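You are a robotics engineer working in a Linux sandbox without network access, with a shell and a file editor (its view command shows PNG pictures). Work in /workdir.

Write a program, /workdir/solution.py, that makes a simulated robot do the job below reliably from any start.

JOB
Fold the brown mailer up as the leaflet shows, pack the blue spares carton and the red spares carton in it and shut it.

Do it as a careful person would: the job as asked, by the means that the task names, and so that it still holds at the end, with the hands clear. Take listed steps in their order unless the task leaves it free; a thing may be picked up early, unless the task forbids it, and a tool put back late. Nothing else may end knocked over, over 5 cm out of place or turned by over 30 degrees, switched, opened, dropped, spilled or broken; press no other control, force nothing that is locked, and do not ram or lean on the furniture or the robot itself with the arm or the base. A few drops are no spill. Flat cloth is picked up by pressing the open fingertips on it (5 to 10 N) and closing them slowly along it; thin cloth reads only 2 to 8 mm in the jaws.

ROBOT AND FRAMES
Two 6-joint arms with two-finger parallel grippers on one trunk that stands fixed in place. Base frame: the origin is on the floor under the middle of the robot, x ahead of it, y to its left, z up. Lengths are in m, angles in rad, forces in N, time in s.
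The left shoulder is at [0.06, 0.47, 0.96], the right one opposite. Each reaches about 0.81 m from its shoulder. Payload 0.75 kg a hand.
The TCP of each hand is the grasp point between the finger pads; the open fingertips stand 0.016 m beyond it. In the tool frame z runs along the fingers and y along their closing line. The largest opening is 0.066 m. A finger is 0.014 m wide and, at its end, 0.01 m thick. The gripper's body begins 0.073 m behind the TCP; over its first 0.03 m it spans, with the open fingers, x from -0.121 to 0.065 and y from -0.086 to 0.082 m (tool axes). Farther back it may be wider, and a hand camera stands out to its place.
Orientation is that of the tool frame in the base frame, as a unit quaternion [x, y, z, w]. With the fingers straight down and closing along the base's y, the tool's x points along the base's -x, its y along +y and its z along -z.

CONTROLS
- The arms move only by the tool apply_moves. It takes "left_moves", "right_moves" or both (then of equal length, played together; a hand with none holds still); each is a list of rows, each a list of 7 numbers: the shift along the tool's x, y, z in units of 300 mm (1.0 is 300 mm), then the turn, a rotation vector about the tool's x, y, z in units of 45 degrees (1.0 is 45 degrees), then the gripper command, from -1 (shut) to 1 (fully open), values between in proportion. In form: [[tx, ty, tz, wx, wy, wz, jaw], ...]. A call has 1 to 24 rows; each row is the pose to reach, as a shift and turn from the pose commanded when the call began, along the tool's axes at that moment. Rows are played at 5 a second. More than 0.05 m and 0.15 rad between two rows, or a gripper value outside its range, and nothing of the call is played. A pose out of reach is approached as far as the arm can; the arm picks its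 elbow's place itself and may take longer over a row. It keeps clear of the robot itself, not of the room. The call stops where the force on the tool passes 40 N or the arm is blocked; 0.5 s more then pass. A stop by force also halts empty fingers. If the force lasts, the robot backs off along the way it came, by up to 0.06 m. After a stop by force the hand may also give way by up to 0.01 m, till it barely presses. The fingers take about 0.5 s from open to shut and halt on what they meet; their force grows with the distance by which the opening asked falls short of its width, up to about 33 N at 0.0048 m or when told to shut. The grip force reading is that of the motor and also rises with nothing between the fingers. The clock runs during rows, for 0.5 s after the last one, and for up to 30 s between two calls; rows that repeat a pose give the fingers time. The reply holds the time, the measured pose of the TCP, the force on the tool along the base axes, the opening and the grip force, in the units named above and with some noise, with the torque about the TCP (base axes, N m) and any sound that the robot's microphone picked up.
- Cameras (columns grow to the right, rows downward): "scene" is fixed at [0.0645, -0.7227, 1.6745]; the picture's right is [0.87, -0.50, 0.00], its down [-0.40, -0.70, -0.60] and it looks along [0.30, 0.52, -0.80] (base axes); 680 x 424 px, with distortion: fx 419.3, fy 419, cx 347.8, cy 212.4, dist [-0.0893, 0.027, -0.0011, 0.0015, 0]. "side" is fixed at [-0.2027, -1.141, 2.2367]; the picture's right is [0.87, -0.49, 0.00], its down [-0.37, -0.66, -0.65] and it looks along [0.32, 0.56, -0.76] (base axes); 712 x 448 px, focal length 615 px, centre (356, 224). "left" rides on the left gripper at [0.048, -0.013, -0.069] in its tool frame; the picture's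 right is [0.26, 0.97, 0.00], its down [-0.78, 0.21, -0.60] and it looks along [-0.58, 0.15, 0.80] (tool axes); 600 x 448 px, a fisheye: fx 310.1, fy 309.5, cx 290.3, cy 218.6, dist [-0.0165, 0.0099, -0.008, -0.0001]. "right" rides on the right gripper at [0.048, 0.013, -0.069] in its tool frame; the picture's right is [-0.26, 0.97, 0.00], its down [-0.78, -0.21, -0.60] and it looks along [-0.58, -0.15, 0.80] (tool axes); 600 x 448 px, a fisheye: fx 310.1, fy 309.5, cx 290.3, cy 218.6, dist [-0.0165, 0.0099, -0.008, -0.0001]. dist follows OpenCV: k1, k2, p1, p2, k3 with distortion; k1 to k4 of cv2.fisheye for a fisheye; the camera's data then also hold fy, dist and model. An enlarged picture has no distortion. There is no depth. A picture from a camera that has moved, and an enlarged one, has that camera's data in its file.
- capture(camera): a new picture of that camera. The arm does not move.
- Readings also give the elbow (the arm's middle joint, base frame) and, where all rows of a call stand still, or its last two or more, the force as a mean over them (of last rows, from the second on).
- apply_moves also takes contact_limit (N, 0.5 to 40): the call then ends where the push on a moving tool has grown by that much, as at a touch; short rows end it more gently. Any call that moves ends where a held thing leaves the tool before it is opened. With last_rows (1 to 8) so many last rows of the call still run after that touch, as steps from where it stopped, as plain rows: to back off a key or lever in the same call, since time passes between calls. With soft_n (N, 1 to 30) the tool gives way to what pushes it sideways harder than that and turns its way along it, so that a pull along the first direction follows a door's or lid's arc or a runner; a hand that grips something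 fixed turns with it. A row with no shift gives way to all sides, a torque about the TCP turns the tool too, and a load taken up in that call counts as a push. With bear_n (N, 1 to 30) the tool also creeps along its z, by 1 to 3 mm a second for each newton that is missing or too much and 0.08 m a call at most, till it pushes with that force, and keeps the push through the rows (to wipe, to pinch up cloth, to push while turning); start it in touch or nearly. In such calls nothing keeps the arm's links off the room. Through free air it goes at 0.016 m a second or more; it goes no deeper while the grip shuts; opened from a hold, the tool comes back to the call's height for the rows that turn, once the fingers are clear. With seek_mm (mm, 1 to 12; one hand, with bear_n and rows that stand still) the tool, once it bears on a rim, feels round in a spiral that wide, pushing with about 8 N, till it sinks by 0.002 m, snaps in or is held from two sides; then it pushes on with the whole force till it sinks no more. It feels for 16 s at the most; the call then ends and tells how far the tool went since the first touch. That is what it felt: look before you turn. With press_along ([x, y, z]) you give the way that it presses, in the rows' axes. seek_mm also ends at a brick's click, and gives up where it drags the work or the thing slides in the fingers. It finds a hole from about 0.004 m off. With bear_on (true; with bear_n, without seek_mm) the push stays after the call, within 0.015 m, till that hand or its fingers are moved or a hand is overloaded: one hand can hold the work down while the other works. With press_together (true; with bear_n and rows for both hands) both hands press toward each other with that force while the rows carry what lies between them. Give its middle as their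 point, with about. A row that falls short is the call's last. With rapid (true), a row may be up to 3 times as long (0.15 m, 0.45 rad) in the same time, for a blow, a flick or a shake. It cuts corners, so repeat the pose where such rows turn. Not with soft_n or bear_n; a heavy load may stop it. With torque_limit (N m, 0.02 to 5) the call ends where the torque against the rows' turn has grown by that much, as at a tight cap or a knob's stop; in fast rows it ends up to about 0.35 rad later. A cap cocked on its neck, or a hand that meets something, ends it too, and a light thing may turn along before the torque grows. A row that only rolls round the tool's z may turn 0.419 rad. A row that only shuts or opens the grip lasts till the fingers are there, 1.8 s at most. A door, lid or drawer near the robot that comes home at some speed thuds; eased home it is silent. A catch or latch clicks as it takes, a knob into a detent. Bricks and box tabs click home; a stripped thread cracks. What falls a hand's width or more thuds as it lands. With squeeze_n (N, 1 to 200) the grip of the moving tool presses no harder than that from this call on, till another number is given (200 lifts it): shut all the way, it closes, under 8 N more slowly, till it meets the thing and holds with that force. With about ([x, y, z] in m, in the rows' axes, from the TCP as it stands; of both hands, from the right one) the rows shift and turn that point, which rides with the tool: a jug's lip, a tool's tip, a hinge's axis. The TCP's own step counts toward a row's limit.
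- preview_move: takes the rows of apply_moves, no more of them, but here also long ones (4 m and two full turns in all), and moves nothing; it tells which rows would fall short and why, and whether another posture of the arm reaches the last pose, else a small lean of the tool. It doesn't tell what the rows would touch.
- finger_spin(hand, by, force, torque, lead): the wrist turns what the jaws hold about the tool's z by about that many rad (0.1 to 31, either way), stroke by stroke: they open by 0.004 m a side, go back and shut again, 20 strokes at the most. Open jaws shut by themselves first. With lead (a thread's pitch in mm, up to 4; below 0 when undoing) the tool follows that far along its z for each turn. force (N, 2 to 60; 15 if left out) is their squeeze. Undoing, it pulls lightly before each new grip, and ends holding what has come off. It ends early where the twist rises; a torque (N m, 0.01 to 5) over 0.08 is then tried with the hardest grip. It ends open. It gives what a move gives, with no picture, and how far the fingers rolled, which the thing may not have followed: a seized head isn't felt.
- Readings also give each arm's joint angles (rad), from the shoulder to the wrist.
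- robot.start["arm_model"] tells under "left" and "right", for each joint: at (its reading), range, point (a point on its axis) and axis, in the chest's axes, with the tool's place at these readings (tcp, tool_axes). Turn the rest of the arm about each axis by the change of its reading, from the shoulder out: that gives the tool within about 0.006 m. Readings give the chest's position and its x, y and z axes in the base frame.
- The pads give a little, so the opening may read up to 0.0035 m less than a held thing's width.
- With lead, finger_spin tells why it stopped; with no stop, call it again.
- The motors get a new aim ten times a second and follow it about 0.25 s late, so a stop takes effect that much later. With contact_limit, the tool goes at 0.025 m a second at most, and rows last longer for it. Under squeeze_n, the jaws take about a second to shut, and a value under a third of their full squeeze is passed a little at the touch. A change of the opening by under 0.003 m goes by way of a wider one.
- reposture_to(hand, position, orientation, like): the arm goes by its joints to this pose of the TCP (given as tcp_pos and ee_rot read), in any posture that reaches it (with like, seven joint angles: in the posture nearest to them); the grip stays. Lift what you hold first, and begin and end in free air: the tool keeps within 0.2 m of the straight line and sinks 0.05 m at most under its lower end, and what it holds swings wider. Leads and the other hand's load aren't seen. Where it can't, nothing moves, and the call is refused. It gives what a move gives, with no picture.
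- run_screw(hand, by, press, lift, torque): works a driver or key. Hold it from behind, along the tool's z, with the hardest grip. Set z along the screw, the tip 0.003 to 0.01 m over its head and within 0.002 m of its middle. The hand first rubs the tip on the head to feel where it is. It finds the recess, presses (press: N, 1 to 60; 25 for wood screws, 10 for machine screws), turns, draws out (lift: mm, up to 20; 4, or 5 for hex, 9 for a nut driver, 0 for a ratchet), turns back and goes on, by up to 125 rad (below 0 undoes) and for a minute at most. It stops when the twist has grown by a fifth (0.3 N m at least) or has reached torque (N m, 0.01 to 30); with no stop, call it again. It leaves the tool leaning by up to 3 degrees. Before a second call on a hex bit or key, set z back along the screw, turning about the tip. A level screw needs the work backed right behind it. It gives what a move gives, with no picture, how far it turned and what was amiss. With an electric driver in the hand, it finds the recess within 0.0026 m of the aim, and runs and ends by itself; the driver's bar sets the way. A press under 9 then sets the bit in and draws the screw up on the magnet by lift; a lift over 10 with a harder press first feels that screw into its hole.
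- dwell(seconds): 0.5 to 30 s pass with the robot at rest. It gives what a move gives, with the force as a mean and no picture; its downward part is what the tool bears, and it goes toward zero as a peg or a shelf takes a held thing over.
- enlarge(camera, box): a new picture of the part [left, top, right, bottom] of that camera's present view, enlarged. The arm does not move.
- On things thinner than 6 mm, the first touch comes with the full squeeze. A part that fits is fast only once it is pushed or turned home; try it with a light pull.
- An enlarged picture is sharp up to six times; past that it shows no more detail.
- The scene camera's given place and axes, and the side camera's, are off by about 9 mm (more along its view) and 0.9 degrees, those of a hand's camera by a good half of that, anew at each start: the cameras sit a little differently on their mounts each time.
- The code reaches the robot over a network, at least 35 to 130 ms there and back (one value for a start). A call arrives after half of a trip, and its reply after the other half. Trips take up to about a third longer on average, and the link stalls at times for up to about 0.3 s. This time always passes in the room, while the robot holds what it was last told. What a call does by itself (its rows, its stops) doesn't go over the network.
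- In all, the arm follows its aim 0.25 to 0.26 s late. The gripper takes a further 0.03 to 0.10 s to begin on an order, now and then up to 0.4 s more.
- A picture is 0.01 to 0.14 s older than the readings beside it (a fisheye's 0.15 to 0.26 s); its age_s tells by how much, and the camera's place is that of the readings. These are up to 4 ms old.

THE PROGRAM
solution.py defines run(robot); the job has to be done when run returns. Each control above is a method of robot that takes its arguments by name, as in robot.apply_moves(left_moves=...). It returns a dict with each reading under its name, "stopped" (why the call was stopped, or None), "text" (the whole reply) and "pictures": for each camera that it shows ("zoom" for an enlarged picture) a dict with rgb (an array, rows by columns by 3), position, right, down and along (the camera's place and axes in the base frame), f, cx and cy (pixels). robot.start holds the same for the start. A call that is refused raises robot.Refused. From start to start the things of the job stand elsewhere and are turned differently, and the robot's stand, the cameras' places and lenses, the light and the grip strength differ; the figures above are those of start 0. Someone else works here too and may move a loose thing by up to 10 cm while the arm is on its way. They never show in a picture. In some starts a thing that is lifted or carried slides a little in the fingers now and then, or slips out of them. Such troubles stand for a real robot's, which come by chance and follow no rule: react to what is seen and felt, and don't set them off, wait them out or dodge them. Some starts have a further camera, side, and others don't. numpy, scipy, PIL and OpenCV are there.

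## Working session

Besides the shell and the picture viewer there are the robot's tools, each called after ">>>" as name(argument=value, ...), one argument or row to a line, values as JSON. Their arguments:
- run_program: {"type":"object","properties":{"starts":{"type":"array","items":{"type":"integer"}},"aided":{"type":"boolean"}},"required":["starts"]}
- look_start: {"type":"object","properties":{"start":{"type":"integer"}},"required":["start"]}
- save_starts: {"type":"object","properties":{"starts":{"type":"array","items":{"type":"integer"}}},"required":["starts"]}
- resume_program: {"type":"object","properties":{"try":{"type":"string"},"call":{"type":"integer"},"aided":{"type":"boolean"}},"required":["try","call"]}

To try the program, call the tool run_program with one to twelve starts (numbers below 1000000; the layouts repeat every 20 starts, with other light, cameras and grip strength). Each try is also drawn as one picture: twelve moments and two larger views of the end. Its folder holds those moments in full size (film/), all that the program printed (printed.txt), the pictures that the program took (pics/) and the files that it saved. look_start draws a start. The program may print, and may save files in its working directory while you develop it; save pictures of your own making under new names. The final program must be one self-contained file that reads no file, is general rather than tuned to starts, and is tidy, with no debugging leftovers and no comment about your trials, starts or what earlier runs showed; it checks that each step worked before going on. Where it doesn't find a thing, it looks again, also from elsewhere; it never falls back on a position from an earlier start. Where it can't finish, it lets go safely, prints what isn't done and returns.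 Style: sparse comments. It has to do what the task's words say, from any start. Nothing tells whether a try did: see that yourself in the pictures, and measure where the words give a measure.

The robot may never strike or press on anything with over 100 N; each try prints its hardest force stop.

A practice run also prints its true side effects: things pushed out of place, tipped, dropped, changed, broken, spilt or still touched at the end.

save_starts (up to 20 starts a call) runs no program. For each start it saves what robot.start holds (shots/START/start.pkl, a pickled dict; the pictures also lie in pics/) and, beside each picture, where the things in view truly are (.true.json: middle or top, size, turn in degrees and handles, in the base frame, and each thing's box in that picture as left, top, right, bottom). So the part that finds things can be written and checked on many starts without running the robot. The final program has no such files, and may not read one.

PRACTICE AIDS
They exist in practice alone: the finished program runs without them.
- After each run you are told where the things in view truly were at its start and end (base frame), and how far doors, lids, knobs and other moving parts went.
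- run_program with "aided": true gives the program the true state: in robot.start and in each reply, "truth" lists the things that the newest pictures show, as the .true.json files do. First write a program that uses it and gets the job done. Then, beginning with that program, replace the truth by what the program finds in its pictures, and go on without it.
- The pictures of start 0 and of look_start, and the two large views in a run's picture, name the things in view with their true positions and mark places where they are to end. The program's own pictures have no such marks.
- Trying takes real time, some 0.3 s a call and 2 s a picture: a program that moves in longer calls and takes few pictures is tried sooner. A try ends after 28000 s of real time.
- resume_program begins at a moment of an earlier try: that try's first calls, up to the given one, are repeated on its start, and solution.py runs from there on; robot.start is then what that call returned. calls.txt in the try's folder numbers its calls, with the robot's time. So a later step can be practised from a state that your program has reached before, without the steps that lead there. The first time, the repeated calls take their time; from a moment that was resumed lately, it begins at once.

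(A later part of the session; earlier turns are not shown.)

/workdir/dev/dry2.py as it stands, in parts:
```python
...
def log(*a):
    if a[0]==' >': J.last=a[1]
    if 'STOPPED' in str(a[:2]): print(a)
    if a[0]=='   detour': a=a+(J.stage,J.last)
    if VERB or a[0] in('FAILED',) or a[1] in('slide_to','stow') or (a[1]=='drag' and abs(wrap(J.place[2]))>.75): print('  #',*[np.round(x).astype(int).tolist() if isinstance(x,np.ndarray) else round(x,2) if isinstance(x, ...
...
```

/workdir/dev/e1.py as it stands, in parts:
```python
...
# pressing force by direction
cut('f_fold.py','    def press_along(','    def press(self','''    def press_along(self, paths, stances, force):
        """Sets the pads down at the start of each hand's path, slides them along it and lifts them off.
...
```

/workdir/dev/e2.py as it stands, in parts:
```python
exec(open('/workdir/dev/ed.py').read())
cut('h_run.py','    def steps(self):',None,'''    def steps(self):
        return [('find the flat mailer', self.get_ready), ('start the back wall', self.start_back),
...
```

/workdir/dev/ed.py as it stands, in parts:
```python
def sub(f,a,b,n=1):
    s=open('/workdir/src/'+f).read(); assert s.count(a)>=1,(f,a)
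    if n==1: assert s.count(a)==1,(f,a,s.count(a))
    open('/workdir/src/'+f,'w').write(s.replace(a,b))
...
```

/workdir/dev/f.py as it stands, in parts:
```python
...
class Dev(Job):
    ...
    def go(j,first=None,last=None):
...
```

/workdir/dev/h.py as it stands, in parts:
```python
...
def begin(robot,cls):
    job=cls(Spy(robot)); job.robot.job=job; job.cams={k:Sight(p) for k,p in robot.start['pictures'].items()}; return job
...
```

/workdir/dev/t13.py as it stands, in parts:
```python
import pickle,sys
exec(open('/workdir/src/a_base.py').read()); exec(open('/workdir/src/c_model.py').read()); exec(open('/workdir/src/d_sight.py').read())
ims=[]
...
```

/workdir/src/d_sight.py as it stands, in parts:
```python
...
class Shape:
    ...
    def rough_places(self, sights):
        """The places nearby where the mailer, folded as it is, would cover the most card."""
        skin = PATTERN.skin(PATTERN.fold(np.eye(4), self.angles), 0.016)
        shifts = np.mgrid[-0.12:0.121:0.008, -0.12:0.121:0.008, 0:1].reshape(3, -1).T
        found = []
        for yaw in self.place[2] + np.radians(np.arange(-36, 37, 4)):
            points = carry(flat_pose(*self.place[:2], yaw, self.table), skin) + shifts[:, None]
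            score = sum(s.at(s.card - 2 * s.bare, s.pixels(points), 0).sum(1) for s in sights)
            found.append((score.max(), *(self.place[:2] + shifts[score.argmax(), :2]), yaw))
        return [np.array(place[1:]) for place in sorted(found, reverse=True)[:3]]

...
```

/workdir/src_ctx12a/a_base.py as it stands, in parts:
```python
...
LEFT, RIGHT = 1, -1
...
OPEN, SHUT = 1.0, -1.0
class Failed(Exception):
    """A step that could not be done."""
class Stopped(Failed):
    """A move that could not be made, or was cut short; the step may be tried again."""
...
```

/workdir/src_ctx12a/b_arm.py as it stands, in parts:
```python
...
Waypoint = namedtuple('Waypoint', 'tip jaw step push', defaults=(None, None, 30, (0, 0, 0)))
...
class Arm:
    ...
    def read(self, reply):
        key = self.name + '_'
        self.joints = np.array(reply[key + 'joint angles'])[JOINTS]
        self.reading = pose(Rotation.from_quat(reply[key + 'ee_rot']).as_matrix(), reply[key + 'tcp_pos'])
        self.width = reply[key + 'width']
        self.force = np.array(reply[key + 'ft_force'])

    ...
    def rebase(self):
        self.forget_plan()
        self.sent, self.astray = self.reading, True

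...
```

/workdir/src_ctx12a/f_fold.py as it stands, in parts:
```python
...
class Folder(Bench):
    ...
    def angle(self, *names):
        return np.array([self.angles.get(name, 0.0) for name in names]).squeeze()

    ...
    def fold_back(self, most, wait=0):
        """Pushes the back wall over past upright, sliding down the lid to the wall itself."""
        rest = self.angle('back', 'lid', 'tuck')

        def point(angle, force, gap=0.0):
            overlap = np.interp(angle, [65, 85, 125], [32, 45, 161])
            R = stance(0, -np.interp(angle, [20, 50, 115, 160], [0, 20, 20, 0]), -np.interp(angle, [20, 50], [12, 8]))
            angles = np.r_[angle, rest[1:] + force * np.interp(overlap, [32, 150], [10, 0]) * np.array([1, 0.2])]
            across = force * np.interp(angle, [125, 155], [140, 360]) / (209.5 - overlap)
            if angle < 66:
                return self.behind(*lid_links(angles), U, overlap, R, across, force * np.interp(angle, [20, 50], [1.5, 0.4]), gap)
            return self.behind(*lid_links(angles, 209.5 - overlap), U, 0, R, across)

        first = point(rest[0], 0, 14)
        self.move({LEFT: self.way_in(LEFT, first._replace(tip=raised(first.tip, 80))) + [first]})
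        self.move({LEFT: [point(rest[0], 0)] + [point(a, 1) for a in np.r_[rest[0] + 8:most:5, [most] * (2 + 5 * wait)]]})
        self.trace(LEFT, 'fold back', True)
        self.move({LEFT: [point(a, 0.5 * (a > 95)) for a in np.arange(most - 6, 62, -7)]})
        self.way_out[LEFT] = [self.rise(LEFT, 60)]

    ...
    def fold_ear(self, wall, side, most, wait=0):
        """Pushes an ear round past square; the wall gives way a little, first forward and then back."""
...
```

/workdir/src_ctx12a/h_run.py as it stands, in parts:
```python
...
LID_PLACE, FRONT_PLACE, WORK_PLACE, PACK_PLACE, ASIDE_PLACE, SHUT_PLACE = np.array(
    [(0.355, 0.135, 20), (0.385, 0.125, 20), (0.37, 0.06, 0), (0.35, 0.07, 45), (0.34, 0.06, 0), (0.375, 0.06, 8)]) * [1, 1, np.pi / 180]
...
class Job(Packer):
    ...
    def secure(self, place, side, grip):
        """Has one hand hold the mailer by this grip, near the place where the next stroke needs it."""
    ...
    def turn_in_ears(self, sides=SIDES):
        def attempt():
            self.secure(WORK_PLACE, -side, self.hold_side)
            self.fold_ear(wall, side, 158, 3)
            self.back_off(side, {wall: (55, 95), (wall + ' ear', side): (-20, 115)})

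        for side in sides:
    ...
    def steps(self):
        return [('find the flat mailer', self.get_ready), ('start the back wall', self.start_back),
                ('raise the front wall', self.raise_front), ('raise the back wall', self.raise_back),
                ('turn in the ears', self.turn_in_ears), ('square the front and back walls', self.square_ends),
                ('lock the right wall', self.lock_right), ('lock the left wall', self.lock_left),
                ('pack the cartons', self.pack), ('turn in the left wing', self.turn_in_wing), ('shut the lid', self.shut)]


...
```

```bash
cd /workdir; python3 - <<'E'
exec(open('/workdir/dev/ed.py').read())
sub('f_fold.py','''"""Pushes the back wall over past upright, sliding down the lid to the wall itself."""''','''"""Pushes the back wall over past upright; the finger slides down to it once the tuck's edge has left its side."""''')
sub('f_fold.py','overlap = np.interp(angle, [65, 85, 125], [32, 45, 161])','overlap = np.interp(angle, [75, 87, 125], [30, 42, 161])')
sub('f_fold.py','np.interp(angle, [20, 50, 115, 160], [0, 20, 20, 0])','np.interp(angle, [20, 50, 70, 115, 160], [0, 20, 30, 20, 0])')
sub('f_fold.py','np.interp(overlap, [32, 150], [10, 0]) * np.array([1, 0.2])','np.interp(overlap, [30, 150], [10, 0]) * np.array([1, 0.2])')
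sub('d_sight.py','shifts = np.mgrid[-0.12:0.121:0.008, -0.12:0.121:0.008, 0:1]','shifts = np.mgrid[-0.17:0.171:0.01, -0.17:0.171:0.01, 0:1]')
sub('h_run.py','''            self.secure(WORK_PLACE, -side, self.hold_side)
            self.fold_ear(''','''            self.secure(WORK_PLACE, -side, self.hold_side)
            if self.angle(wall) < 50:
                raise Failed('the %s wall has sunk' % wall)
            self.fold_ear(''')
E
cat > dev/y4.py <<'E'
save=lambda *a:None
class Faulty(Dev):
    step=''; done=(); fault=None
    def once(j,name):
        if j.fault[0]==name and j.step==j.fault[1] and not j.done: j.done=True; log('!!!! FAULT',j.fault); return True
    def bring(j,goal):
        if j.once('moved'):
            d=np.array(j.fault[2])*[.001,.001,np.pi/180]; super().bring(goal+d); j.place=j.place-d
        else: super().bring(goal)
    def drag(j,goal):
        if j.once('blank'): j.place=j.place-np.array(j.fault[2])*[.001,.001,np.pi/180]
        super().drag(goal)
    def shift(j,goal):
        if j.once('box'): j.place=j.place-np.array(j.fault[2])*[.001,.001,np.pi/180]
        super().shift(goal)
    def stow(j,c,h,v):
        if j.once('carton'): j.cartons[c]=j.cartons[c]-np.array(j.fault[2])*[.001,.001,np.pi/180]
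        super().stow(c,h,v)
    def move(j,ways,carrying=False):
        if carrying and len(ways[RIGHT])>5 and (j.fault[0]!='drop' or len(j.packed)==j.fault[3]) and j.once('drop'):
            w=ways[RIGHT][:j.fault[2]]; super().move({RIGHT:w},True); super().move({RIGHT:[Waypoint(jaw=OPEN)]*4+[Waypoint(jaw=SHUT)]*4}); j.arm[RIGHT].rebase(); return False
        return super().move(ways,carrying)
    def tuck_in(j,side,most):
        if j.once('short'): most=60
        super().tuck_in(side,most)
    def trace(j,side,tag,pic=False):
        super().trace(side,tag,pic)
        if tag==j.fault[-1] and j.once('stop'):
            for a in j.arm.values(): a.astray=True
            raise Stopped('injected')
def run(robot):
    j=begin(robot,Faulty); t=[t for t in robot.start['truth'] if t['name']=='brown mailer'][0]['centre']
    F={(.338,.092):('blank','start_back',(60,-70,10)),(.308,.064):('moved','raise_back',(20,-70,0)),(.404,.206):('box','pack',(-50,50,0)),
       (.354,.132):('carton','pack',(-40,70,20)),(.316,.060):('drop','pack',8,0),(.386,.131):('drop','pack',14,1),(.351,.015):('short','shut'),
       (.434,.153):('stop','shut','tuck'),(.347,.131):('stop','lock_right','over'),(.394,.075):('moved','turn_in_wing',(0,70,0)),(.370,.008):('stop','shut','free')}
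    j.fault=F[min(F,key=lambda k:np.hypot(k[0]-t[0],k[1]-t[1]))]; steps=j.steps()
    def wrap_(s):
        def f(): j.step=s.__name__; s()
        f.__name__=s.__name__; return f
    j.steps=lambda:[(w,wrap_(s)) for w,s in steps]
    j.go()
E
dev/mk.sh all; timeout 500 python3 dev/dry2.py 0,6 | tail -8;  timeout 200 python3 dev/dry2.py 0 v raise_back | grep -A12 fold_back | cut -c1-200; dev/mk.sh y4; grep -c '"brown mailer"' shots/5/*/*.true.json shots/{6,7,8,12,14,15,16,17,18,19}/*/*.true.json | grep -v ':0' | cut -d/ -f2 | uniq | tr '\n' ' '
```

```text
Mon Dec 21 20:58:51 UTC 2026
  #  > slide_to red -1 f24/l20 [436, -104]
  #  > stow red 5.9 -32.0
start 6 [0.43 0.15 2.53] [ 0.38 -0.14  1.19] [ 0.56 -0.12 -2.36]
  #  > drag [425, 87, 1581]
  #  > drag [394, 103, 631]
  #  > drag [389, 112, 349]
  #  > stow blue 1.19 32
  #  > stow red 0.79 -32.0
  #  > fold_back 155 6
18 hh195 | l ->[267,-2,64] q3>30 q4 0..11 q5>64 q6 -30..40 body(42,rail,tuck) fing(9,f12,tuck) z129 x0.99
59 hh66 | l ->[15,-6,24] q3>31 q4 7..26 q5>45 q6 39..57 body(40,bigcam,lid) fing(-6,f-10,tuck) z98 x0.33
14 hh66 | l ->[136,0,160] q3>31 q4 9..27 q5>47 q6 45..56 body(40,bigcam,lid) fing(21,f10,base) z100 x0.33
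23 hh179 | l ->[-18,199,175] q3>30 q4 0..26 q5>63 q6 -35..50 body(107,bigcam,tuck) fing(94,f10,lid) z194 x0.99
== turn_in_ears
  #  > shift [370, 60, 0]
  #  > fold_ear back 1 158 3
  #  > fold_ear front 1 158 3
  #  > fold_ear back -1 158 3
  #  > fold_ear front -1 158 3
== square_ends
  #  > right_wall back -1
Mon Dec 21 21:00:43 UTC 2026
5 6 7 8 12 14 15 16 17 18 19 
```

>>> run_program(
  starts=[505,506,507,508,512,514,515,516,517,518,519],
  aided=true,
)

```text
start 505: the program ran to its end; ended at 970 s after 424 calls; force stops 0; side effects: none; picture: runs/074_start505/film.png
truly, at the start (base frame, m): brown mailer middle [0.338, 0.092, 0.741], turned -92.0 degrees; blue spares carton middle [0.583, -0.126, 0.748], turned -164.0 degrees; brown mailer inside top [0.342, 0.091, 0.743], turned -92.0 degrees; red spares carton middle [0.487, -0.104, 0.748], turned 35.0 degrees; brown mailer back wall middle [0.419, 0.089, 0.741], turned to -0.0 degrees (shut 90.0, open 0.0); brown mailer left back ear middle [0.422, 0.201, 0.741], turned to 0.0 degrees (shut 90.0, open 0.0); brown mailer left outer wall middle [0.343, 0.214, 0.741], turned to -0.0 degrees (shut 90.0, open 0.0); brown mailer left wall top middle [0.344, 0.246, 0.741], turned to -0.0 degrees (shut 90.0, open 0.0); brown mailer left lid wing middle [0.502, 0.189, 0.741], turned to 0.0 degrees (shut 90.0, open 0.0); brown mailer lid middle [0.498, 0.086, 0.741], turned to -0.0 degrees (shut 90.0, open 0.0); brown mailer left inner wall middle [0.345, 0.278, 0.741], turned to -0.0 degrees (shut 90.0, open 0.0); brown mailer left front ear middle [0.264, 0.207, 0.741], turned to -0.0 degrees (shut 90.0, open 0.0); brown mailer front wall middle [0.258, 0.095, 0.741], turned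 to 0.0 degrees (shut 90.0, open 0.0); wing jig middle [0.539, -0.62, 0.763], turned -90.0 degrees; brown mailer right back ear middle [0.413, -0.024, 0.741], turned to 0.0 degrees (shut 90.0, open 0.0); brown mailer right outer wall middle [0.334, -0.031, 0.741], turned to -0.0 degrees (shut 90.0, open 0.0)
truly, at the end (base frame, m): brown mailer middle [0.362, 0.07, 0.741], turned -90.0 degrees; blue spares carton middle [0.355, 0.103, 0.751], turned -175.0 degrees; brown mailer inside top [0.366, 0.07, 0.743], turned -90.0 degrees; red spares carton middle [0.352, 0.036, 0.751], turned 1.0 degrees; brown mailer left wall top middle [0.362, 0.16, 0.8], turned to 82.9 degrees (shut 90.0, open 0.0); brown mailer right wall top middle [0.363, -0.021, 0.8], turned to 81.0 degrees (shut 90.0, open 0.0); brown mailer left outer wall middle [0.362, 0.163, 0.771], turned to 89.6 degrees (shut 90.0, open 0.0); brown mailer left front ear middle [0.329, 0.16, 0.772], turned to 89.4 degrees (shut 90.0, open 0.0); brown mailer left inner wall middle [0.362, 0.156, 0.772], turned to 96.3 degrees (shut 90.0, open 0.0); brown mailer right outer wall middle [0.363, -0.024, 0.771], turned to 89.6 degrees (shut 90.0, open 0.0); brown mailer left lid wing middle [0.363, 0.148, 0.776], turned to 100.0 degrees (shut 90.0, open 0.0); brown mailer right front ear middle [0.33, -0.021, 0.772], turned to 89.4 degrees (shut 90.0, open 0.0); brown mailer right inner wall middle [0.363, -0.017, 0.772], turned to 98.2 degrees (shut 90.0, open 0.0); brown mailer left back ear middle [0.39, 0.16, 0.769], turned to 89.5 degrees (shut 90.0, open 0.0); brown mailer right lid wing middle [0.364, -0.007, 0.777], turned to 103.3 degrees (shut 90.0, open 0.0); brown mailer right back ear middle [0.391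, -0.02, 0.769], turned to 89.5 degrees (shut 90.0, open 0.0)
truly, parts that move: brown mailer back wall turns from 90 (shut) to 0 (open) degrees: -0 at the start, -0 to 144.1 on the way, 91.3 at the end; brown mailer left back ear turns from 90 (shut) to 0 (open) degrees: 0 at the start, -17.3 to 164.2 on the way, 89.5 at the end; brown mailer left outer wall turns from 90 (shut) to 0 (open) degrees: -0 at the start, -0.1 to 90.7 on the way, 89.6 at the end; brown mailer left wall top turns from 90 (shut) to 0 (open) degrees: -0 at the start, -0.4 to 84.6 on the way, 82.9 at the end; brown mailer left lid wing turns from 90 (shut) to 0 (open) degrees: 0 at the start, 0 to 172 on the way, 100 at the end; brown mailer lid turns from 90 (shut) to 0 (open) degrees: -0 at the start, -0.1 to 91.4 on the way, 91.3 at the end; brown mailer left inner wall turns from 90 (shut) to 0 (open) degrees: -0 at the start, -0 to 108.4 on the way, 96.3 at the end; brown mailer left front ear turns from 90 (shut) to 0 (open) degrees: -0 at the start, -27.9 to 167.8 on the way, 89.4 at the end

start 506: the program ran to its end; ended at 1150 s after 483 calls; force stops 0; side effects: none; picture: runs/074_start506/film.png
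truly, at the start (base frame, m): brown mailer middle [0.434, 0.153, 0.741], turned 55.0 degrees; blue spares carton middle [0.379, -0.137, 0.748], turned 68.0 degrees; brown mailer inside top [0.43, 0.156, 0.743], turned 55.0 degrees; red spares carton middle [0.558, -0.118, 0.748], turned -135.0 degrees; brown mailer left back ear middle [0.305, 0.106, 0.741], turned to 0.0 degrees (shut 90.0, open 0.0); brown mailer back wall middle [0.367, 0.199, 0.741], turned to -0.0 degrees (shut 90.0, open 0.0); brown mailer left lid wing middle [0.244, 0.16, 0.741], turned to 0.0 degrees (shut 90.0, open 0.0); brown mailer left outer wall middle [0.364, 0.053, 0.741], turned to -0.0 degrees (shut 90.0, open 0.0); brown mailer lid middle [0.303, 0.244, 0.741], turned to -0.0 degrees (shut 90.0, open 0.0); brown mailer left wall top middle [0.345, 0.026, 0.741], turned to -0.0 degrees (shut 90.0, open 0.0); brown mailer left inner wall middle [0.327, 0.0, 0.741], turned to -0.0 degrees (shut 90.0, open 0.0); brown mailer left front ear middle [0.434, 0.016, 0.741], turned to -0.0 degrees (shut 90.0, open 0.0); brown mailer tuck flap middle [0.241, 0.287, 0.741], turned to -0.0 degrees (shut 90.0, open 0.0); brown mailer front wall middle [0.5, 0.108, 0.741], turned to 0.0 degrees (shut 90.0, open 0.0); brown mailer right back ear middle [0.433, 0.291, 0.741], turned to 0.0 degrees (shut 90.0, open 0.0); brown mailer right lid wing middle [0.361, 0.329, 0.741], turned to 0.0 degrees (shut 90.0, open 0.0)
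truly, at the end (base frame, m): brown mailer middle [0.374, 0.037, 0.741], turned -90.0 degrees; blue spares carton middle [0.355, 0.07, 0.751], turned 0.0 degrees; brown mailer inside top [0.378, 0.037, 0.743], turned -90.0 degrees; red spares carton middle [0.356, 0.005, 0.751], turned -179.0 degrees; brown mailer right wall top middle [0.373, -0.053, 0.8], turned to 80.6 degrees (shut 90.0, open 0.0); brown mailer right outer wall middle [0.373, -0.056, 0.771], turned to 89.6 degrees (shut 90.0, open 0.0); brown mailer right inner wall middle [0.373, -0.049, 0.772], turned to 98.6 degrees (shut 90.0, open 0.0); brown mailer right front ear middle [0.34, -0.053, 0.772], turned to 89.5 degrees (shut 90.0, open 0.0); brown mailer right lid wing middle [0.374, -0.04, 0.777], turned to 103.3 degrees (shut 90.0, open 0.0); brown mailer right back ear middle [0.402, -0.053, 0.769], turned to 89.5 degrees (shut 90.0, open 0.0); brown mailer left wall top middle [0.374, 0.127, 0.8], turned to 79.8 degrees (shut 90.0, open 0.0); brown mailer left outer wall middle [0.374, 0.131, 0.771], turned to 89.6 degrees (shut 90.0, open 0.0); brown mailer lid middle [0.374, 0.037, 0.797], turned to 91.3 degrees (shut 90.0, open 0.0); brown mailer left front ear middle [0.341, 0.127, 0.772], turned to 89.5 degrees (shut 90.0, open 0.0); brown mailer left inner wall middle [0.374, 0.124, 0.773], turned to 99.4 degrees (shut 90.0, open 0.0); brown mailer left lid wing middle [0.375, 0.116, 0.776], turned to 100.0 degrees (shut 90.0, open 0.0)
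truly, parts that move: brown mailer left back ear turns from 90 (shut) to 0 (open) degrees: 0 at the start, -17.3 to 166.1 on the way, 89.5 at the end; brown mailer back wall turns from 90 (shut) to 0 (open) degrees: -0 at the start, -0 to 144.1 on the way, 91.3 at the end; brown mailer left lid wing turns from 90 (shut) to 0 (open) degrees: 0 at the start, 0 to 172 on the way, 100 at the end; brown mailer left outer wall turns from 90 (shut) to 0 (open) degrees: -0 at the start, -0 to 90.7 on the way, 89.6 at the end; brown mailer lid turns from 90 (shut) to 0 (open) degrees: -0 at the start, -1.7 to 91.4 on the way, 91.3 at the end; brown mailer left wall top turns from 90 (shut) to 0 (open) degrees: -0 at the start, -0.4 to 87.6 on the way, 79.8 at the end; brown mailer left inner wall turns from 90 (shut) to 0 (open) degrees: -0 at the start, -0 to 105.6 on the way, 99.4 at the end; brown mailer left front ear turns from 90 (shut) to 0 (open) degrees: -0 at the start, -32 to 168.4 on the way, 89.5 at the end

start 507: the program ran to its end; ended at 970 s after 424 calls; force stops 1, the hardest at 40 N; side effects: none; picture: runs/074_start507/film.png
truly, at the start (base frame, m): brown mailer middle [0.308, 0.064, 0.741], turned -84.0 degrees; blue spares carton middle [0.46, -0.127, 0.748], turned 41.0 degrees; brown mailer inside top [0.312, 0.064, 0.743], turned -84.0 degrees; red spares carton middle [0.559, -0.122, 0.748], turned -5.0 degrees; brown mailer right inner wall middle [0.327, -0.121, 0.741], turned to -0.0 degrees (shut 90.0, open 0.0); fifth rib middle [0.459, -0.373, 0.762], turned 0.0 degrees; brown mailer left outer wall middle [0.295, 0.186, 0.741], turned to -0.0 degrees (shut 90.0, open 0.0); brown mailer left back ear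 middle [0.375, 0.184, 0.741], turned to 0.0 degrees (shut 90.0, open 0.0); third rib middle [0.491, -0.369, 0.762], turned 0.0 degrees; brown mailer back wall middle [0.388, 0.072, 0.741], turned to -0.0 degrees (shut 90.0, open 0.0); brown mailer left wall top middle [0.292, 0.218, 0.741], turned to -0.0 degrees (shut 90.0, open 0.0); brown mailer right wall top middle [0.324, -0.09, 0.741], turned to -0.0 degrees (shut 90.0, open 0.0); seventh rib middle [0.523, -0.377, 0.762], turned 0.0 degrees; brown mailer left front ear middle [0.218, 0.167, 0.741], turned to -0.0 degrees (shut 90.0, open 0.0); brown mailer left inner wall middle [0.289, 0.249, 0.741], turned to -0.0 degrees (shut 90.0, open 0.0); brown mailer left lid wing middle [0.456, 0.183, 0.741], turned to 0.0 degrees (shut 90.0, open 0.0)
truly, at the end (base frame, m): brown mailer middle [0.381, 0.066, 0.741], turned -93.0 degrees; blue spares carton middle [0.373, 0.1, 0.751], turned -3.0 degrees; brown mailer inside top [0.385, 0.066, 0.743], turned -93.0 degrees; red spares carton middle [0.366, 0.034, 0.751], turned -2.0 degrees; brown mailer left wall top middle [0.386, 0.156, 0.8], turned to 80.1 degrees (shut 90.0, open 0.0); brown mailer right wall top middle [0.375, -0.024, 0.8], turned to 79.1 degrees (shut 90.0, open 0.0); brown mailer left outer wall middle [0.386, 0.16, 0.771], turned to 89.6 degrees (shut 90.0, open 0.0); brown mailer left front ear middle [0.354, 0.158, 0.771], turned to 89.4 degrees (shut 90.0, open 0.0); brown mailer left inner wall middle [0.386, 0.153, 0.772], turned to 99.1 degrees (shut 90.0, open 0.0); brown mailer left lid wing middle [0.386, 0.145, 0.776], turned to 99.9 degrees (shut 90.0, open 0.0); brown mailer right outer wall middle [0.375, -0.027, 0.771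], turned to 89.6 degrees (shut 90.0, open 0.0); brown mailer right inner wall middle [0.376, -0.02, 0.773], turned to 100.0 degrees (shut 90.0, open 0.0); brown mailer right front ear middle [0.344, -0.022, 0.771], turned to 89.4 degrees (shut 90.0, open 0.0); brown mailer left back ear middle [0.414, 0.155, 0.769], turned to 89.5 degrees (shut 90.0, open 0.0); brown mailer right lid wing middle [0.377, -0.011, 0.777], turned to 103.3 degrees (shut 90.0, open 0.0); brown mailer right back ear middle [0.404, -0.025, 0.769], turned to 89.5 degrees (shut 90.0, open 0.0)
truly, parts that move: brown mailer right inner wall turns from 90 (shut) to 0 (open) degrees: -0 at the start, -0 to 108.9 on the way, 100 at the end; brown mailer left outer wall turns from 90 (shut) to 0 (open) degrees: -0 at the start, -0 to 90.6 on the way, 89.6 at the end; brown mailer left back ear turns from 90 (shut) to 0 (open) degrees: 0 at the start, -15.1 to 164.1 on the way, 89.5 at the end; brown mailer back wall turns from 90 (shut) to 0 (open) degrees: -0 at the start, -0 to 143.4 on the way, 91.3 at the end; brown mailer left wall top turns from 90 (shut) to 0 (open) degrees: -0 at the start, -1.1 to 87.8 on the way, 80.1 at the end; brown mailer right wall top turns from 90 (shut) to 0 (open) degrees: -0 at the start, -0.4 to 87.4 on the way, 79.1 at the end; brown mailer left front ear turns from 90 (shut) to 0 (open) degrees: -0 at the start, -33.7 to 166.8 on the way, 89.4 at the end; brown mailer left inner wall turns from 90 (shut) to 0 (open) degrees: -0 at the start, -0.8 to 107.7 on the way, 99.1 at the end

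start 508: the program ran to its end; ended at 1086 s after 492 calls; force stops 0; side effects: none; picture: runs/074_start508/film.png
truly, at the start (base frame, m): brown mailer middle [0.347, 0.131, 0.741], turned -118.0 degrees; blue spares carton middle [0.654, 0.114, 0.748], turned 162.0 degrees; brown mailer inside top [0.351, 0.129, 0.743], turned -118.0 degrees; red spares carton middle [0.64, -0.074, 0.748], turned 78.0 degrees; brown mailer left wall top middle [0.42, 0.268, 0.741], turned to -0.0 degrees (shut 90.0, open 0.0); brown mailer left outer wall middle [0.405, 0.239, 0.741], turned to -0.0 degrees (shut 90.0, open 0.0); brown mailer left inner wall middle [0.435, 0.295, 0.741], turned to -0.0 degrees (shut 90.0, open 0.0); brown mailer left front ear middle [0.33, 0.268, 0.741], turned to -0.0 degrees (shut 90.0, open 0.0); brown mailer left back ear middle [0.47, 0.193, 0.741], turned to 0.0 degrees (shut 90.0, open 0.0); brown mailer front wall middle [0.276, 0.169, 0.741], turned to 0.0 degrees (shut 90.0, open 0.0); brown mailer back wall middle [0.418, 0.093, 0.741], turned to -0.0 degrees (shut 90.0, open 0.0); brown mailer left lid wing middle [0.537, 0.147, 0.741], turned to 0.0 degrees (shut 90.0, open 0.0); wing jig middle [0.539, -0.57, 0.763], turned -90.0 degrees; brown mailer lid middle [0.488, 0.056, 0.741], turned to -0.0 degrees (shut 90.0, open 0.0); brown mailer right front ear middle [0.224, 0.069, 0.741], turned to -0.0 degrees (shut 90.0, open 0.0); brown mailer right outer wall middle [0.289, 0.023, 0.741], turned to -0.0 degrees (shut 90.0, open 0.0)
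truly, at the end (base frame, m): brown mailer middle [0.365, 0.058, 0.741], turned -88.0 degrees; blue spares carton middle [0.357, 0.092, 0.751], turned -179.0 degrees; brown mailer inside top [0.369, 0.059, 0.743], turned -88.0 degrees; red spares carton middle [0.358, 0.025, 0.751], turned 3.0 degrees; brown mailer right wall top middle [0.368, -0.032, 0.8], turned to 83.2 degrees (shut 90.0, open 0.0); brown mailer left wall top middle [0.361, 0.148, 0.8], turned to 81.1 degrees (shut 90.0, open 0.0); brown mailer right outer wall middle [0.369, -0.035, 0.771], turned to 89.5 degrees (shut 90.0, open 0.0); brown mailer right inner wall middle [0.368, -0.028, 0.772], turned to 96.0 degrees (shut 90.0, open 0.0); brown mailer right front ear middle [0.336, -0.033, 0.772], turned to 89.5 degrees (shut 90.0, open 0.0); brown mailer right lid wing middle [0.369, -0.019, 0.777], turned to 103.3 degrees (shut 90.0, open 0.0); brown mailer right back ear middle [0.397, -0.031, 0.769], turned to 89.5 degrees (shut 90.0, open 0.0); brown mailer left outer wall middle [0.361, 0.152, 0.771], turned to 89.6 degrees (shut 90.0, open 0.0); brown mailer left front ear middle [0.329, 0.147, 0.772], turned to 89.4 degrees (shut 90.0, open 0.0); brown mailer left inner wall middle [0.362, 0.145, 0.772], turned to 98.1 degrees (shut 90.0, open 0.0); brown mailer left lid wing middle [0.363, 0.137, 0.776], turned to 99.9 degrees (shut 90.0, open 0.0); brown mailer left back ear middle [0.39, 0.15, 0.769], turned to 89.5 degrees (shut 90.0, open 0.0)
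truly, parts that move: brown mailer left wall top turns from 90 (shut) to 0 (open) degrees: -0 at the start, -1.1 to 90 on the way, 81.1 at the end; brown mailer left outer wall turns from 90 (shut) to 0 (open) degrees: -0 at the start, -0 to 90.7 on the way, 89.6 at the end; brown mailer left inner wall turns from 90 (shut) to 0 (open) degrees: -0 at the start, -0.8 to 106.9 on the way, 98.1 at the end; brown mailer left front ear turns from 90 (shut) to 0 (open) degrees: -0 at the start, -30.7 to 168.7 on the way, 89.4 at the end; brown mailer left back ear turns from 90 (shut) to 0 (open) degrees: 0 at the start, -20.8 to 168.3 on the way, 89.5 at the end; brown mailer front wall turns from 90 (shut) to 0 (open) degrees: 0 at the start, 0 to 147.6 on the way, 82.7 at the end; brown mailer back wall turns from 90 (shut) to 0 (open) degrees: -0 at the start, -0 to 145.4 on the way, 91.3 at the end; brown mailer left lid wing turns from 90 (shut) to 0 (open) degrees: 0 at the start, 0 to 172 on the way, 99.9 at the end

start 512: the program ran to its end; ended at 982 s after 430 calls; force stops 0; side effects: none; picture: runs/074_start512/film.png
truly, at the start (base frame, m): brown mailer middle [0.404, 0.207, 0.741], turned -94.0 degrees; blue spares carton middle [0.524, -0.103, 0.748], turned -101.0 degrees; brown mailer inside top [0.408, 0.206, 0.743], turned -94.0 degrees; red spares carton middle [0.569, 0.001, 0.748], turned 134.0 degrees; brown mailer front wall middle [0.324, 0.212, 0.741], turned to 0.0 degrees (shut 90.0, open 0.0); brown mailer left front ear middle [0.333, 0.324, 0.741], turned to -0.0 degrees (shut 90.0, open 0.0); wing jig middle [0.539, -0.62, 0.763], turned -90.0 degrees; brown mailer left outer wall middle [0.413,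 0.329, 0.741], turned to -0.0 degrees (shut 90.0, open 0.0); brown mailer right front ear middle [0.317, 0.1, 0.741], turned to -0.0 degrees (shut 90.0, open 0.0); brown mailer back wall middle [0.484, 0.201, 0.741], turned to -0.0 degrees (shut 90.0, open 0.0); brown mailer right outer wall middle [0.395, 0.084, 0.741], turned to -0.0 degrees (shut 90.0, open 0.0); brown mailer left wall top middle [0.415, 0.361, 0.741], turned to -0.0 degrees (shut 90.0, open 0.0); brown mailer left back ear middle [0.491, 0.313, 0.741], turned to 0.0 degrees (shut 90.0, open 0.0); brown mailer right wall top middle [0.393, 0.052, 0.741], turned to -0.0 degrees (shut 90.0, open 0.0); brown mailer left inner wall middle [0.418, 0.392, 0.741], turned to -0.0 degrees (shut 90.0, open 0.0); brown mailer right back ear middle [0.475, 0.089, 0.741], turned to 0.0 degrees (shut 90.0, open 0.0)
truly, at the end (base frame, m): brown mailer middle [0.367, 0.065, 0.741], turned -84.0 degrees; blue spares carton middle [0.35, 0.096, 0.751], turned -175.0 degrees; brown mailer inside top [0.371, 0.065, 0.743], turned -84.0 degrees; red spares carton middle [0.356, 0.03, 0.751], turned 5.0 degrees; brown mailer right wall top middle [0.375, -0.025, 0.8], turned to 80.1 degrees (shut 90.0, open 0.0); brown mailer left wall top middle [0.358, 0.155, 0.8], turned to 82.6 degrees (shut 90.0, open 0.0); brown mailer left outer wall middle [0.358, 0.158, 0.771], turned to 89.6 degrees (shut 90.0, open 0.0); brown mailer right outer wall middle [0.376, -0.028, 0.771], turned to 89.6 degrees (shut 90.0, open 0.0); brown mailer left front ear middle [0.326, 0.152, 0.771], turned to 89.4 degrees (shut 90.0, open 0.0); brown mailer left inner wall middle [0.358, 0.151, 0.772], turned to 96.6 degrees (shut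 90.0, open 0.0); brown mailer right inner wall middle [0.375, -0.021, 0.772], turned to 99.1 degrees (shut 90.0, open 0.0); brown mailer right front ear middle [0.344, -0.028, 0.771], turned to 89.4 degrees (shut 90.0, open 0.0); brown mailer left lid wing middle [0.36, 0.143, 0.776], turned to 100.2 degrees (shut 90.0, open 0.0); brown mailer right lid wing middle [0.375, -0.012, 0.777], turned to 103.3 degrees (shut 90.0, open 0.0); brown mailer left back ear middle [0.386, 0.157, 0.769], turned to 89.5 degrees (shut 90.0, open 0.0); brown mailer right back ear middle [0.403, -0.022, 0.769], turned to 89.5 degrees (shut 90.0, open 0.0)
truly, parts that move: brown mailer front wall turns from 90 (shut) to 0 (open) degrees: 0 at the start, 0 to 150.1 on the way, 84.8 at the end; brown mailer left front ear turns from 90 (shut) to 0 (open) degrees: -0 at the start, -40.9 to 169 on the way, 89.4 at the end; brown mailer left outer wall turns from 90 (shut) to 0 (open) degrees: -0 at the start, -0 to 90.7 on the way, 89.6 at the end; brown mailer right front ear turns from 90 (shut) to 0 (open) degrees: -0 at the start, -40.9 to 172 on the way, 89.4 at the end; brown mailer back wall turns from 90 (shut) to 0 (open) degrees: -0 at the start, -0 to 146.1 on the way, 91.3 at the end; brown mailer right outer wall turns from 90 (shut) to 0 (open) degrees: -0 at the start, -0.8 to 90.7 on the way, 89.6 at the end; brown mailer left wall top turns from 90 (shut) to 0 (open) degrees: -0 at the start, -0.5 to 91.3 on the way, 82.6 at the end; brown mailer left back ear turns from 90 (shut) to 0 (open) degrees: 0 at the start, -22.5 to 164.6 on the way, 89.5 at the end

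start 514: the program ran to its end; ended at 1094 s after 486 calls; force stops 0; side effects: none; picture: runs/074_start514/film.png
truly, at the start (base frame, m): brown mailer middle [0.394, 0.075, 0.741], turned 57.0 degrees; blue spares carton middle [0.564, -0.021, 0.748], turned 117.0 degrees; brown mailer inside top [0.39, 0.077, 0.743], turned 57.0 degrees; red spares carton middle [0.545, -0.152, 0.748], turned 12.0 degrees; brown mailer left inner wall middle [0.292, -0.081, 0.741], turned to 0.0 degrees (shut 90.0, open 0.0); brown mailer right back ear middle [0.389, 0.212, 0.741], turned to 0.0 degrees (shut 90.0, open 0.0); brown mailer left wall top middle [0.309, -0.055, 0.741], turned to -0.0 degrees (shut 90.0, open 0.0); brown mailer right lid wing middle [0.316, 0.248, 0.741], turned to 0.0 degrees (shut 90.0, open 0.0); brown mailer left front ear middle [0.399, -0.062, 0.741], turned to -0.0 degrees (shut 90.0, open 0.0); brown mailer left outer wall middle [0.327, -0.028, 0.741], turned to -0.0 degrees (shut 90.0, open 0.0); brown mailer back wall middle [0.326, 0.119, 0.741], turned to -0.0 degrees (shut 90.0, open 0.0); brown mailer right outer wall middle [0.46, 0.178, 0.741], turned to -0.0 degrees (shut 90.0, open 0.0); brown mailer right wall top middle [0.478, 0.205, 0.741], turned to -0.0 degrees (shut 90.0, open 0.0); brown mailer lid middle [0.26, 0.162, 0.741], turned to -0.0 degrees (shut 90.0, open 0.0); brown mailer right inner wall middle [0.495, 0.231, 0.741], turned to -0.0 degrees (shut 90.0, open 0.0); brown mailer left back ear middle [0.266, 0.024, 0.741], turned to 0.0 degrees (shut 90.0, open 0.0)
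truly, at the end (base frame, m): brown mailer middle [0.376, 0.042, 0.741], turned -87.0 degrees; blue spares carton middle [0.364, 0.01, 0.751], turned 1.0 degrees; brown mailer inside top [0.38, 0.043, 0.743], turned -87.0 degrees; red spares carton middle [0.363, 0.079, 0.751], turned 3.0 degrees; brown mailer right wall top middle [0.38, -0.048, 0.799], turned to 92.8 degrees (shut 90.0, open 0.0); brown mailer right outer wall middle [0.38, -0.051, 0.771], turned to 89.5 degrees (shut 90.0, open 0.0); brown mailer right lid wing middle [0.381, -0.035, 0.777], turned to 103.3 degrees (shut 90.0, open 0.0); brown mailer right front ear middle [0.348, -0.049, 0.771], turned to 89.4 degrees (shut 90.0, open 0.0); brown mailer right inner wall middle [0.38, -0.044, 0.771], turned to 86.5 degrees (shut 90.0, open 0.0); brown mailer right back ear middle [0.409, -0.046, 0.769], turned to 89.5 degrees (shut 90.0, open 0.0); brown mailer left wall top middle [0.372, 0.133, 0.8], turned to 82.6 degrees (shut 90.0, open 0.0); brown mailer left outer wall middle [0.372, 0.136, 0.771], turned to 89.6 degrees (shut 90.0, open 0.0); brown mailer lid middle [0.377, 0.042, 0.797], turned to 91.3 degrees (shut 90.0, open 0.0); brown mailer left front ear middle [0.341, 0.131, 0.771], turned to 89.4 degrees (shut 90.0, open 0.0); brown mailer left inner wall middle [0.373, 0.129, 0.772], turned to 96.6 degrees (shut 90.0, open 0.0); brown mailer left lid wing middle [0.374, 0.121, 0.776], turned to 100.2 degrees (shut 90.0, open 0.0)
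truly, parts that move: brown mailer left inner wall turns from 90 (shut) to 0 (open) degrees: 0 at the start, -1.2 to 107.2 on the way, 96.6 at the end; brown mailer right back ear turns from 90 (shut) to 0 (open) degrees: 0 at the start, -18.5 to 165.8 on the way, 89.5 at the end; brown mailer left wall top turns from 90 (shut) to 0 (open) degrees: -0 at the start, -0.5 to 84.7 on the way, 82.6 at the end; brown mailer right lid wing turns from 90 (shut) to 0 (open) degrees: 0 at the start, 0 to 172 on the way, 103.3 at the end; brown mailer left front ear turns from 90 (shut) to 0 (open) degrees: -0 at the start, -28.2 to 168.1 on the way, 89.4 at the end; brown mailer left outer wall turns from 90 (shut) to 0 (open) degrees: -0 at the start, -0 to 90.6 on the way, 89.6 at the end; brown mailer back wall turns from 90 (shut) to 0 (open) degrees: -0 at the start, -0 to 144.5 on the way, 91.3 at the end; brown mailer right outer wall turns from 90 (shut) to 0 (open) degrees: -0 at the start, -0.9 to 90.8 on the way, 89.5 at the end

start 515: the program ran to its end; ended at 997 s after 448 calls; force stops 1, the hardest at 40 N; side effects: none; picture: runs/074_start515/film.png
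truly, at the start (base frame, m): brown mailer middle [0.354, 0.132, 0.741], turned -119.0 degrees; blue spares carton middle [0.46, -0.1, 0.748], turned -68.0 degrees; brown mailer inside top [0.357, 0.13, 0.743], turned -119.0 degrees; red spares carton middle [0.611, -0.093, 0.748], turned -158.0 degrees; brown mailer left wall top middle [0.428, 0.268, 0.741], turned to -0.0 degrees (shut 90.0, open 0.0); brown mailer left outer wall middle [0.412, 0.239, 0.741], turned to -0.0 degrees (shut 90.0, open 0.0); brown mailer left inner wall middle [0.443, 0.295, 0.741], turned to -0.0 degrees (shut 90.0, open 0.0); brown mailer left front ear middle [0.338, 0.269, 0.741], turned to -0.0 degrees (shut 90.0, open 0.0); brown mailer left back ear middle [0.477, 0.193, 0.741], turned to 0.0 degrees (shut 90.0, open 0.0); brown mailer front wall middle [0.283, 0.17, 0.741], turned to 0.0 degrees (shut 90.0, open 0.0); brown mailer back wall middle [0.424, 0.093, 0.741], turned to -0.0 degrees (shut 90.0, open 0.0); brown mailer left lid wing middle [0.543, 0.146, 0.741], turned to 0.0 degrees (shut 90.0, open 0.0); wing jig middle [0.539, -0.57, 0.763], turned -90.0 degrees; brown mailer lid middle [0.494, 0.055, 0.741], turned to -0.0 degrees (shut 90.0, open 0.0); brown mailer right front ear middle [0.23, 0.071, 0.741], turned to -0.0 degrees (shut 90.0, open 0.0); brown mailer right outer wall middle [0.295, 0.024, 0.741], turned to -0.0 degrees (shut 90.0, open 0.0)
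truly, at the end (base frame, m): brown mailer middle [0.366, 0.072, 0.741], turned -89.0 degrees; brown mailer inside top [0.37, 0.072, 0.743], turned -89.0 degrees; brown mailer left wall top middle [0.364, 0.163, 0.8], turned to 81.9 degrees (shut 90.0, open 0.0); brown mailer right wall top middle [0.368, -0.018, 0.8], turned to 83.6 degrees (shut 90.0, open 0.0); brown mailer left outer wall middle [0.364, 0.166, 0.771], turned to 89.6 degrees (shut 90.0, open 0.0); brown mailer left front ear middle [0.331, 0.162, 0.772], turned to 89.4 degrees (shut 90.0, open 0.0); brown mailer left inner wall middle [0.364, 0.159, 0.772], turned to 97.3 degrees (shut 90.0, open 0.0); brown mailer right outer wall middle [0.368, -0.021, 0.771], turned to 89.5 degrees (shut 90.0, open 0.0); brown mailer left lid wing middle [0.365, 0.151, 0.776], turned to 100.1 degrees (shut 90.0, open 0.0); brown mailer right front ear middle [0.335, -0.018, 0.772], turned to 89.4 degrees (shut 90.0, open 0.0); brown mailer right inner wall middle [0.368, -0.014, 0.772], turned to 95.6 degrees (shut 90.0, open 0.0); brown mailer left back ear middle [0.392, 0.163, 0.769], turned to 89.5 degrees (shut 90.0, open 0.0); brown mailer right lid wing middle [0.369, -0.005, 0.777], turned to 103.3 degrees (shut 90.0, open 0.0); brown mailer right back ear middle [0.396, -0.017, 0.769], turned to 89.5 degrees (shut 90.0, open 0.0); brown mailer lid middle [0.366, 0.072, 0.797], turned to 91.3 degrees (shut 90.0, open 0.0); fifth rib middle [0.459, -0.273, 0.762], turned 0.0 degrees
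truly, parts that move: brown mailer left wall top turns from 90 (shut) to 0 (open) degrees: -0 at the start, -0.5 to 92 on the way, 81.9 at the end; brown mailer left outer wall turns from 90 (shut) to 0 (open) degrees: -0 at the start, -0.5 to 90.7 on the way, 89.6 at the end; brown mailer left inner wall turns from 90 (shut) to 0 (open) degrees: -0 at the start, -0 to 107 on the way, 97.3 at the end; brown mailer left front ear turns from 90 (shut) to 0 (open) degrees: -0 at the start, -32.8 to 169.9 on the way, 89.4 at the end; brown mailer left back ear turns from 90 (shut) to 0 (open) degrees: 0 at the start, -18.6 to 168.9 on the way, 89.5 at the end; brown mailer front wall turns from 90 (shut) to 0 (open) degrees: 0 at the start, 0 to 148.1 on the way, 82.8 at the end; brown mailer back wall turns from 90 (shut) to 0 (open) degrees: -0 at the start, -0 to 144.6 on the way, 91.3 at the end; brown mailer left lid wing turns from 90 (shut) to 0 (open) degrees: 0 at the start, 0 to 172 on the way, 100.1 at the end

start 516: the program ran to its end; ended at 1048 s after 463 calls; force stops 0; side effects: none; picture: runs/074_start516/film.png
truly, at the start (base frame, m): brown mailer middle [0.316, 0.06, 0.741], turned -82.0 degrees; blue spares carton middle [0.68, -0.157, 0.748], turned -30.0 degrees; brown mailer inside top [0.32, 0.061, 0.743], turned -82.0 degrees; red spares carton middle [0.618, -0.053, 0.748], turned 175.0 degrees; brown mailer left outer wall middle [0.298, 0.181, 0.741], turned to -0.0 degrees (shut 90.0, open 0.0); brown mailer left back ear middle [0.377, 0.183, 0.741], turned to 0.0 degrees (shut 90.0, open 0.0); brown mailer left wall top middle [0.293, 0.213, 0.741], turned to -0.0 degrees (shut 90.0, open 0.0); brown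 mailer back wall middle [0.395, 0.072, 0.741], turned to -0.0 degrees (shut 90.0, open 0.0); brown mailer left front ear middle [0.221, 0.16, 0.741], turned to -0.0 degrees (shut 90.0, open 0.0); brown mailer left inner wall middle [0.288, 0.244, 0.741], turned to -0.0 degrees (shut 90.0, open 0.0); brown mailer front wall middle [0.236, 0.048, 0.741], turned to 0.0 degrees (shut 90.0, open 0.0); brown mailer left lid wing middle [0.459, 0.185, 0.741], turned to 0.0 degrees (shut 90.0, open 0.0); brown mailer lid middle [0.473, 0.083, 0.741], turned to -0.0 degrees (shut 90.0, open 0.0); wing jig middle [0.539, -0.67, 0.763], turned -90.0 degrees; brown mailer right back ear middle [0.41, -0.04, 0.741], turned to 0.0 degrees (shut 90.0, open 0.0); brown mailer right outer wall middle [0.333, -0.061, 0.741], turned to -0.0 degrees (shut 90.0, open 0.0)
truly, at the end (base frame, m): brown mailer middle [0.371, 0.073, 0.741], turned -92.0 degrees; blue spares carton middle [0.363, 0.107, 0.751], turned -3.0 degrees; brown mailer inside top [0.375, 0.073, 0.743], turned -92.0 degrees; red spares carton middle [0.355, 0.039, 0.751], turned 177.0 degrees; brown mailer left wall top middle [0.375, 0.164, 0.8], turned to 81.6 degrees (shut 90.0, open 0.0); brown mailer right wall top middle [0.367, -0.017, 0.8], turned to 85.2 degrees (shut 90.0, open 0.0); brown mailer left outer wall middle [0.375, 0.167, 0.771], turned to 89.6 degrees (shut 90.0, open 0.0); brown mailer left front ear middle [0.342, 0.165, 0.772], turned to 89.4 degrees (shut 90.0, open 0.0); brown mailer left inner wall middle [0.375, 0.16, 0.772], turned to 97.6 degrees (shut 90.0, open 0.0); brown mailer left lid wing middle [0.375, 0.152, 0.776], turned to 100.1 degrees (shut 90.0, open 0.0); brown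 mailer right outer wall middle [0.367, -0.02, 0.771], turned to 89.5 degrees (shut 90.0, open 0.0); brown mailer right front ear middle [0.334, -0.015, 0.772], turned to 89.4 degrees (shut 90.0, open 0.0); brown mailer right inner wall middle [0.367, -0.013, 0.772], turned to 94.0 degrees (shut 90.0, open 0.0); brown mailer left back ear middle [0.403, 0.162, 0.769], turned to 89.5 degrees (shut 90.0, open 0.0); brown mailer right lid wing middle [0.368, -0.004, 0.777], turned to 103.3 degrees (shut 90.0, open 0.0); brown mailer right back ear middle [0.395, -0.018, 0.769], turned to 89.5 degrees (shut 90.0, open 0.0)
truly, parts that move: brown mailer left outer wall turns from 90 (shut) to 0 (open) degrees: -0 at the start, -0 to 90.6 on the way, 89.6 at the end; brown mailer left back ear turns from 90 (shut) to 0 (open) degrees: 0 at the start, -23.9 to 161 on the way, 89.5 at the end; brown mailer left wall top turns from 90 (shut) to 0 (open) degrees: -0 at the start, -1.1 to 95.1 on the way, 81.6 at the end; brown mailer back wall turns from 90 (shut) to 0 (open) degrees: -0 at the start, -0 to 146.6 on the way, 91.3 at the end; brown mailer left front ear turns from 90 (shut) to 0 (open) degrees: -0 at the start, -29.2 to 168.2 on the way, 89.4 at the end; brown mailer left inner wall turns from 90 (shut) to 0 (open) degrees: -0 at the start, -0.8 to 98.7 on the way, 97.6 at the end; brown mailer front wall turns from 90 (shut) to 0 (open) degrees: 0 at the start, 0 to 147.3 on the way, 83 at the end; brown mailer left lid wing turns from 90 (shut) to 0 (open) degrees: 0 at the start, 0 to 172 on the way, 100.1 at the end

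start 517: the program ran to its end; ended at 1254 s after 561 calls; force stops 0; side effects: none; picture: runs/074_start517/film.png
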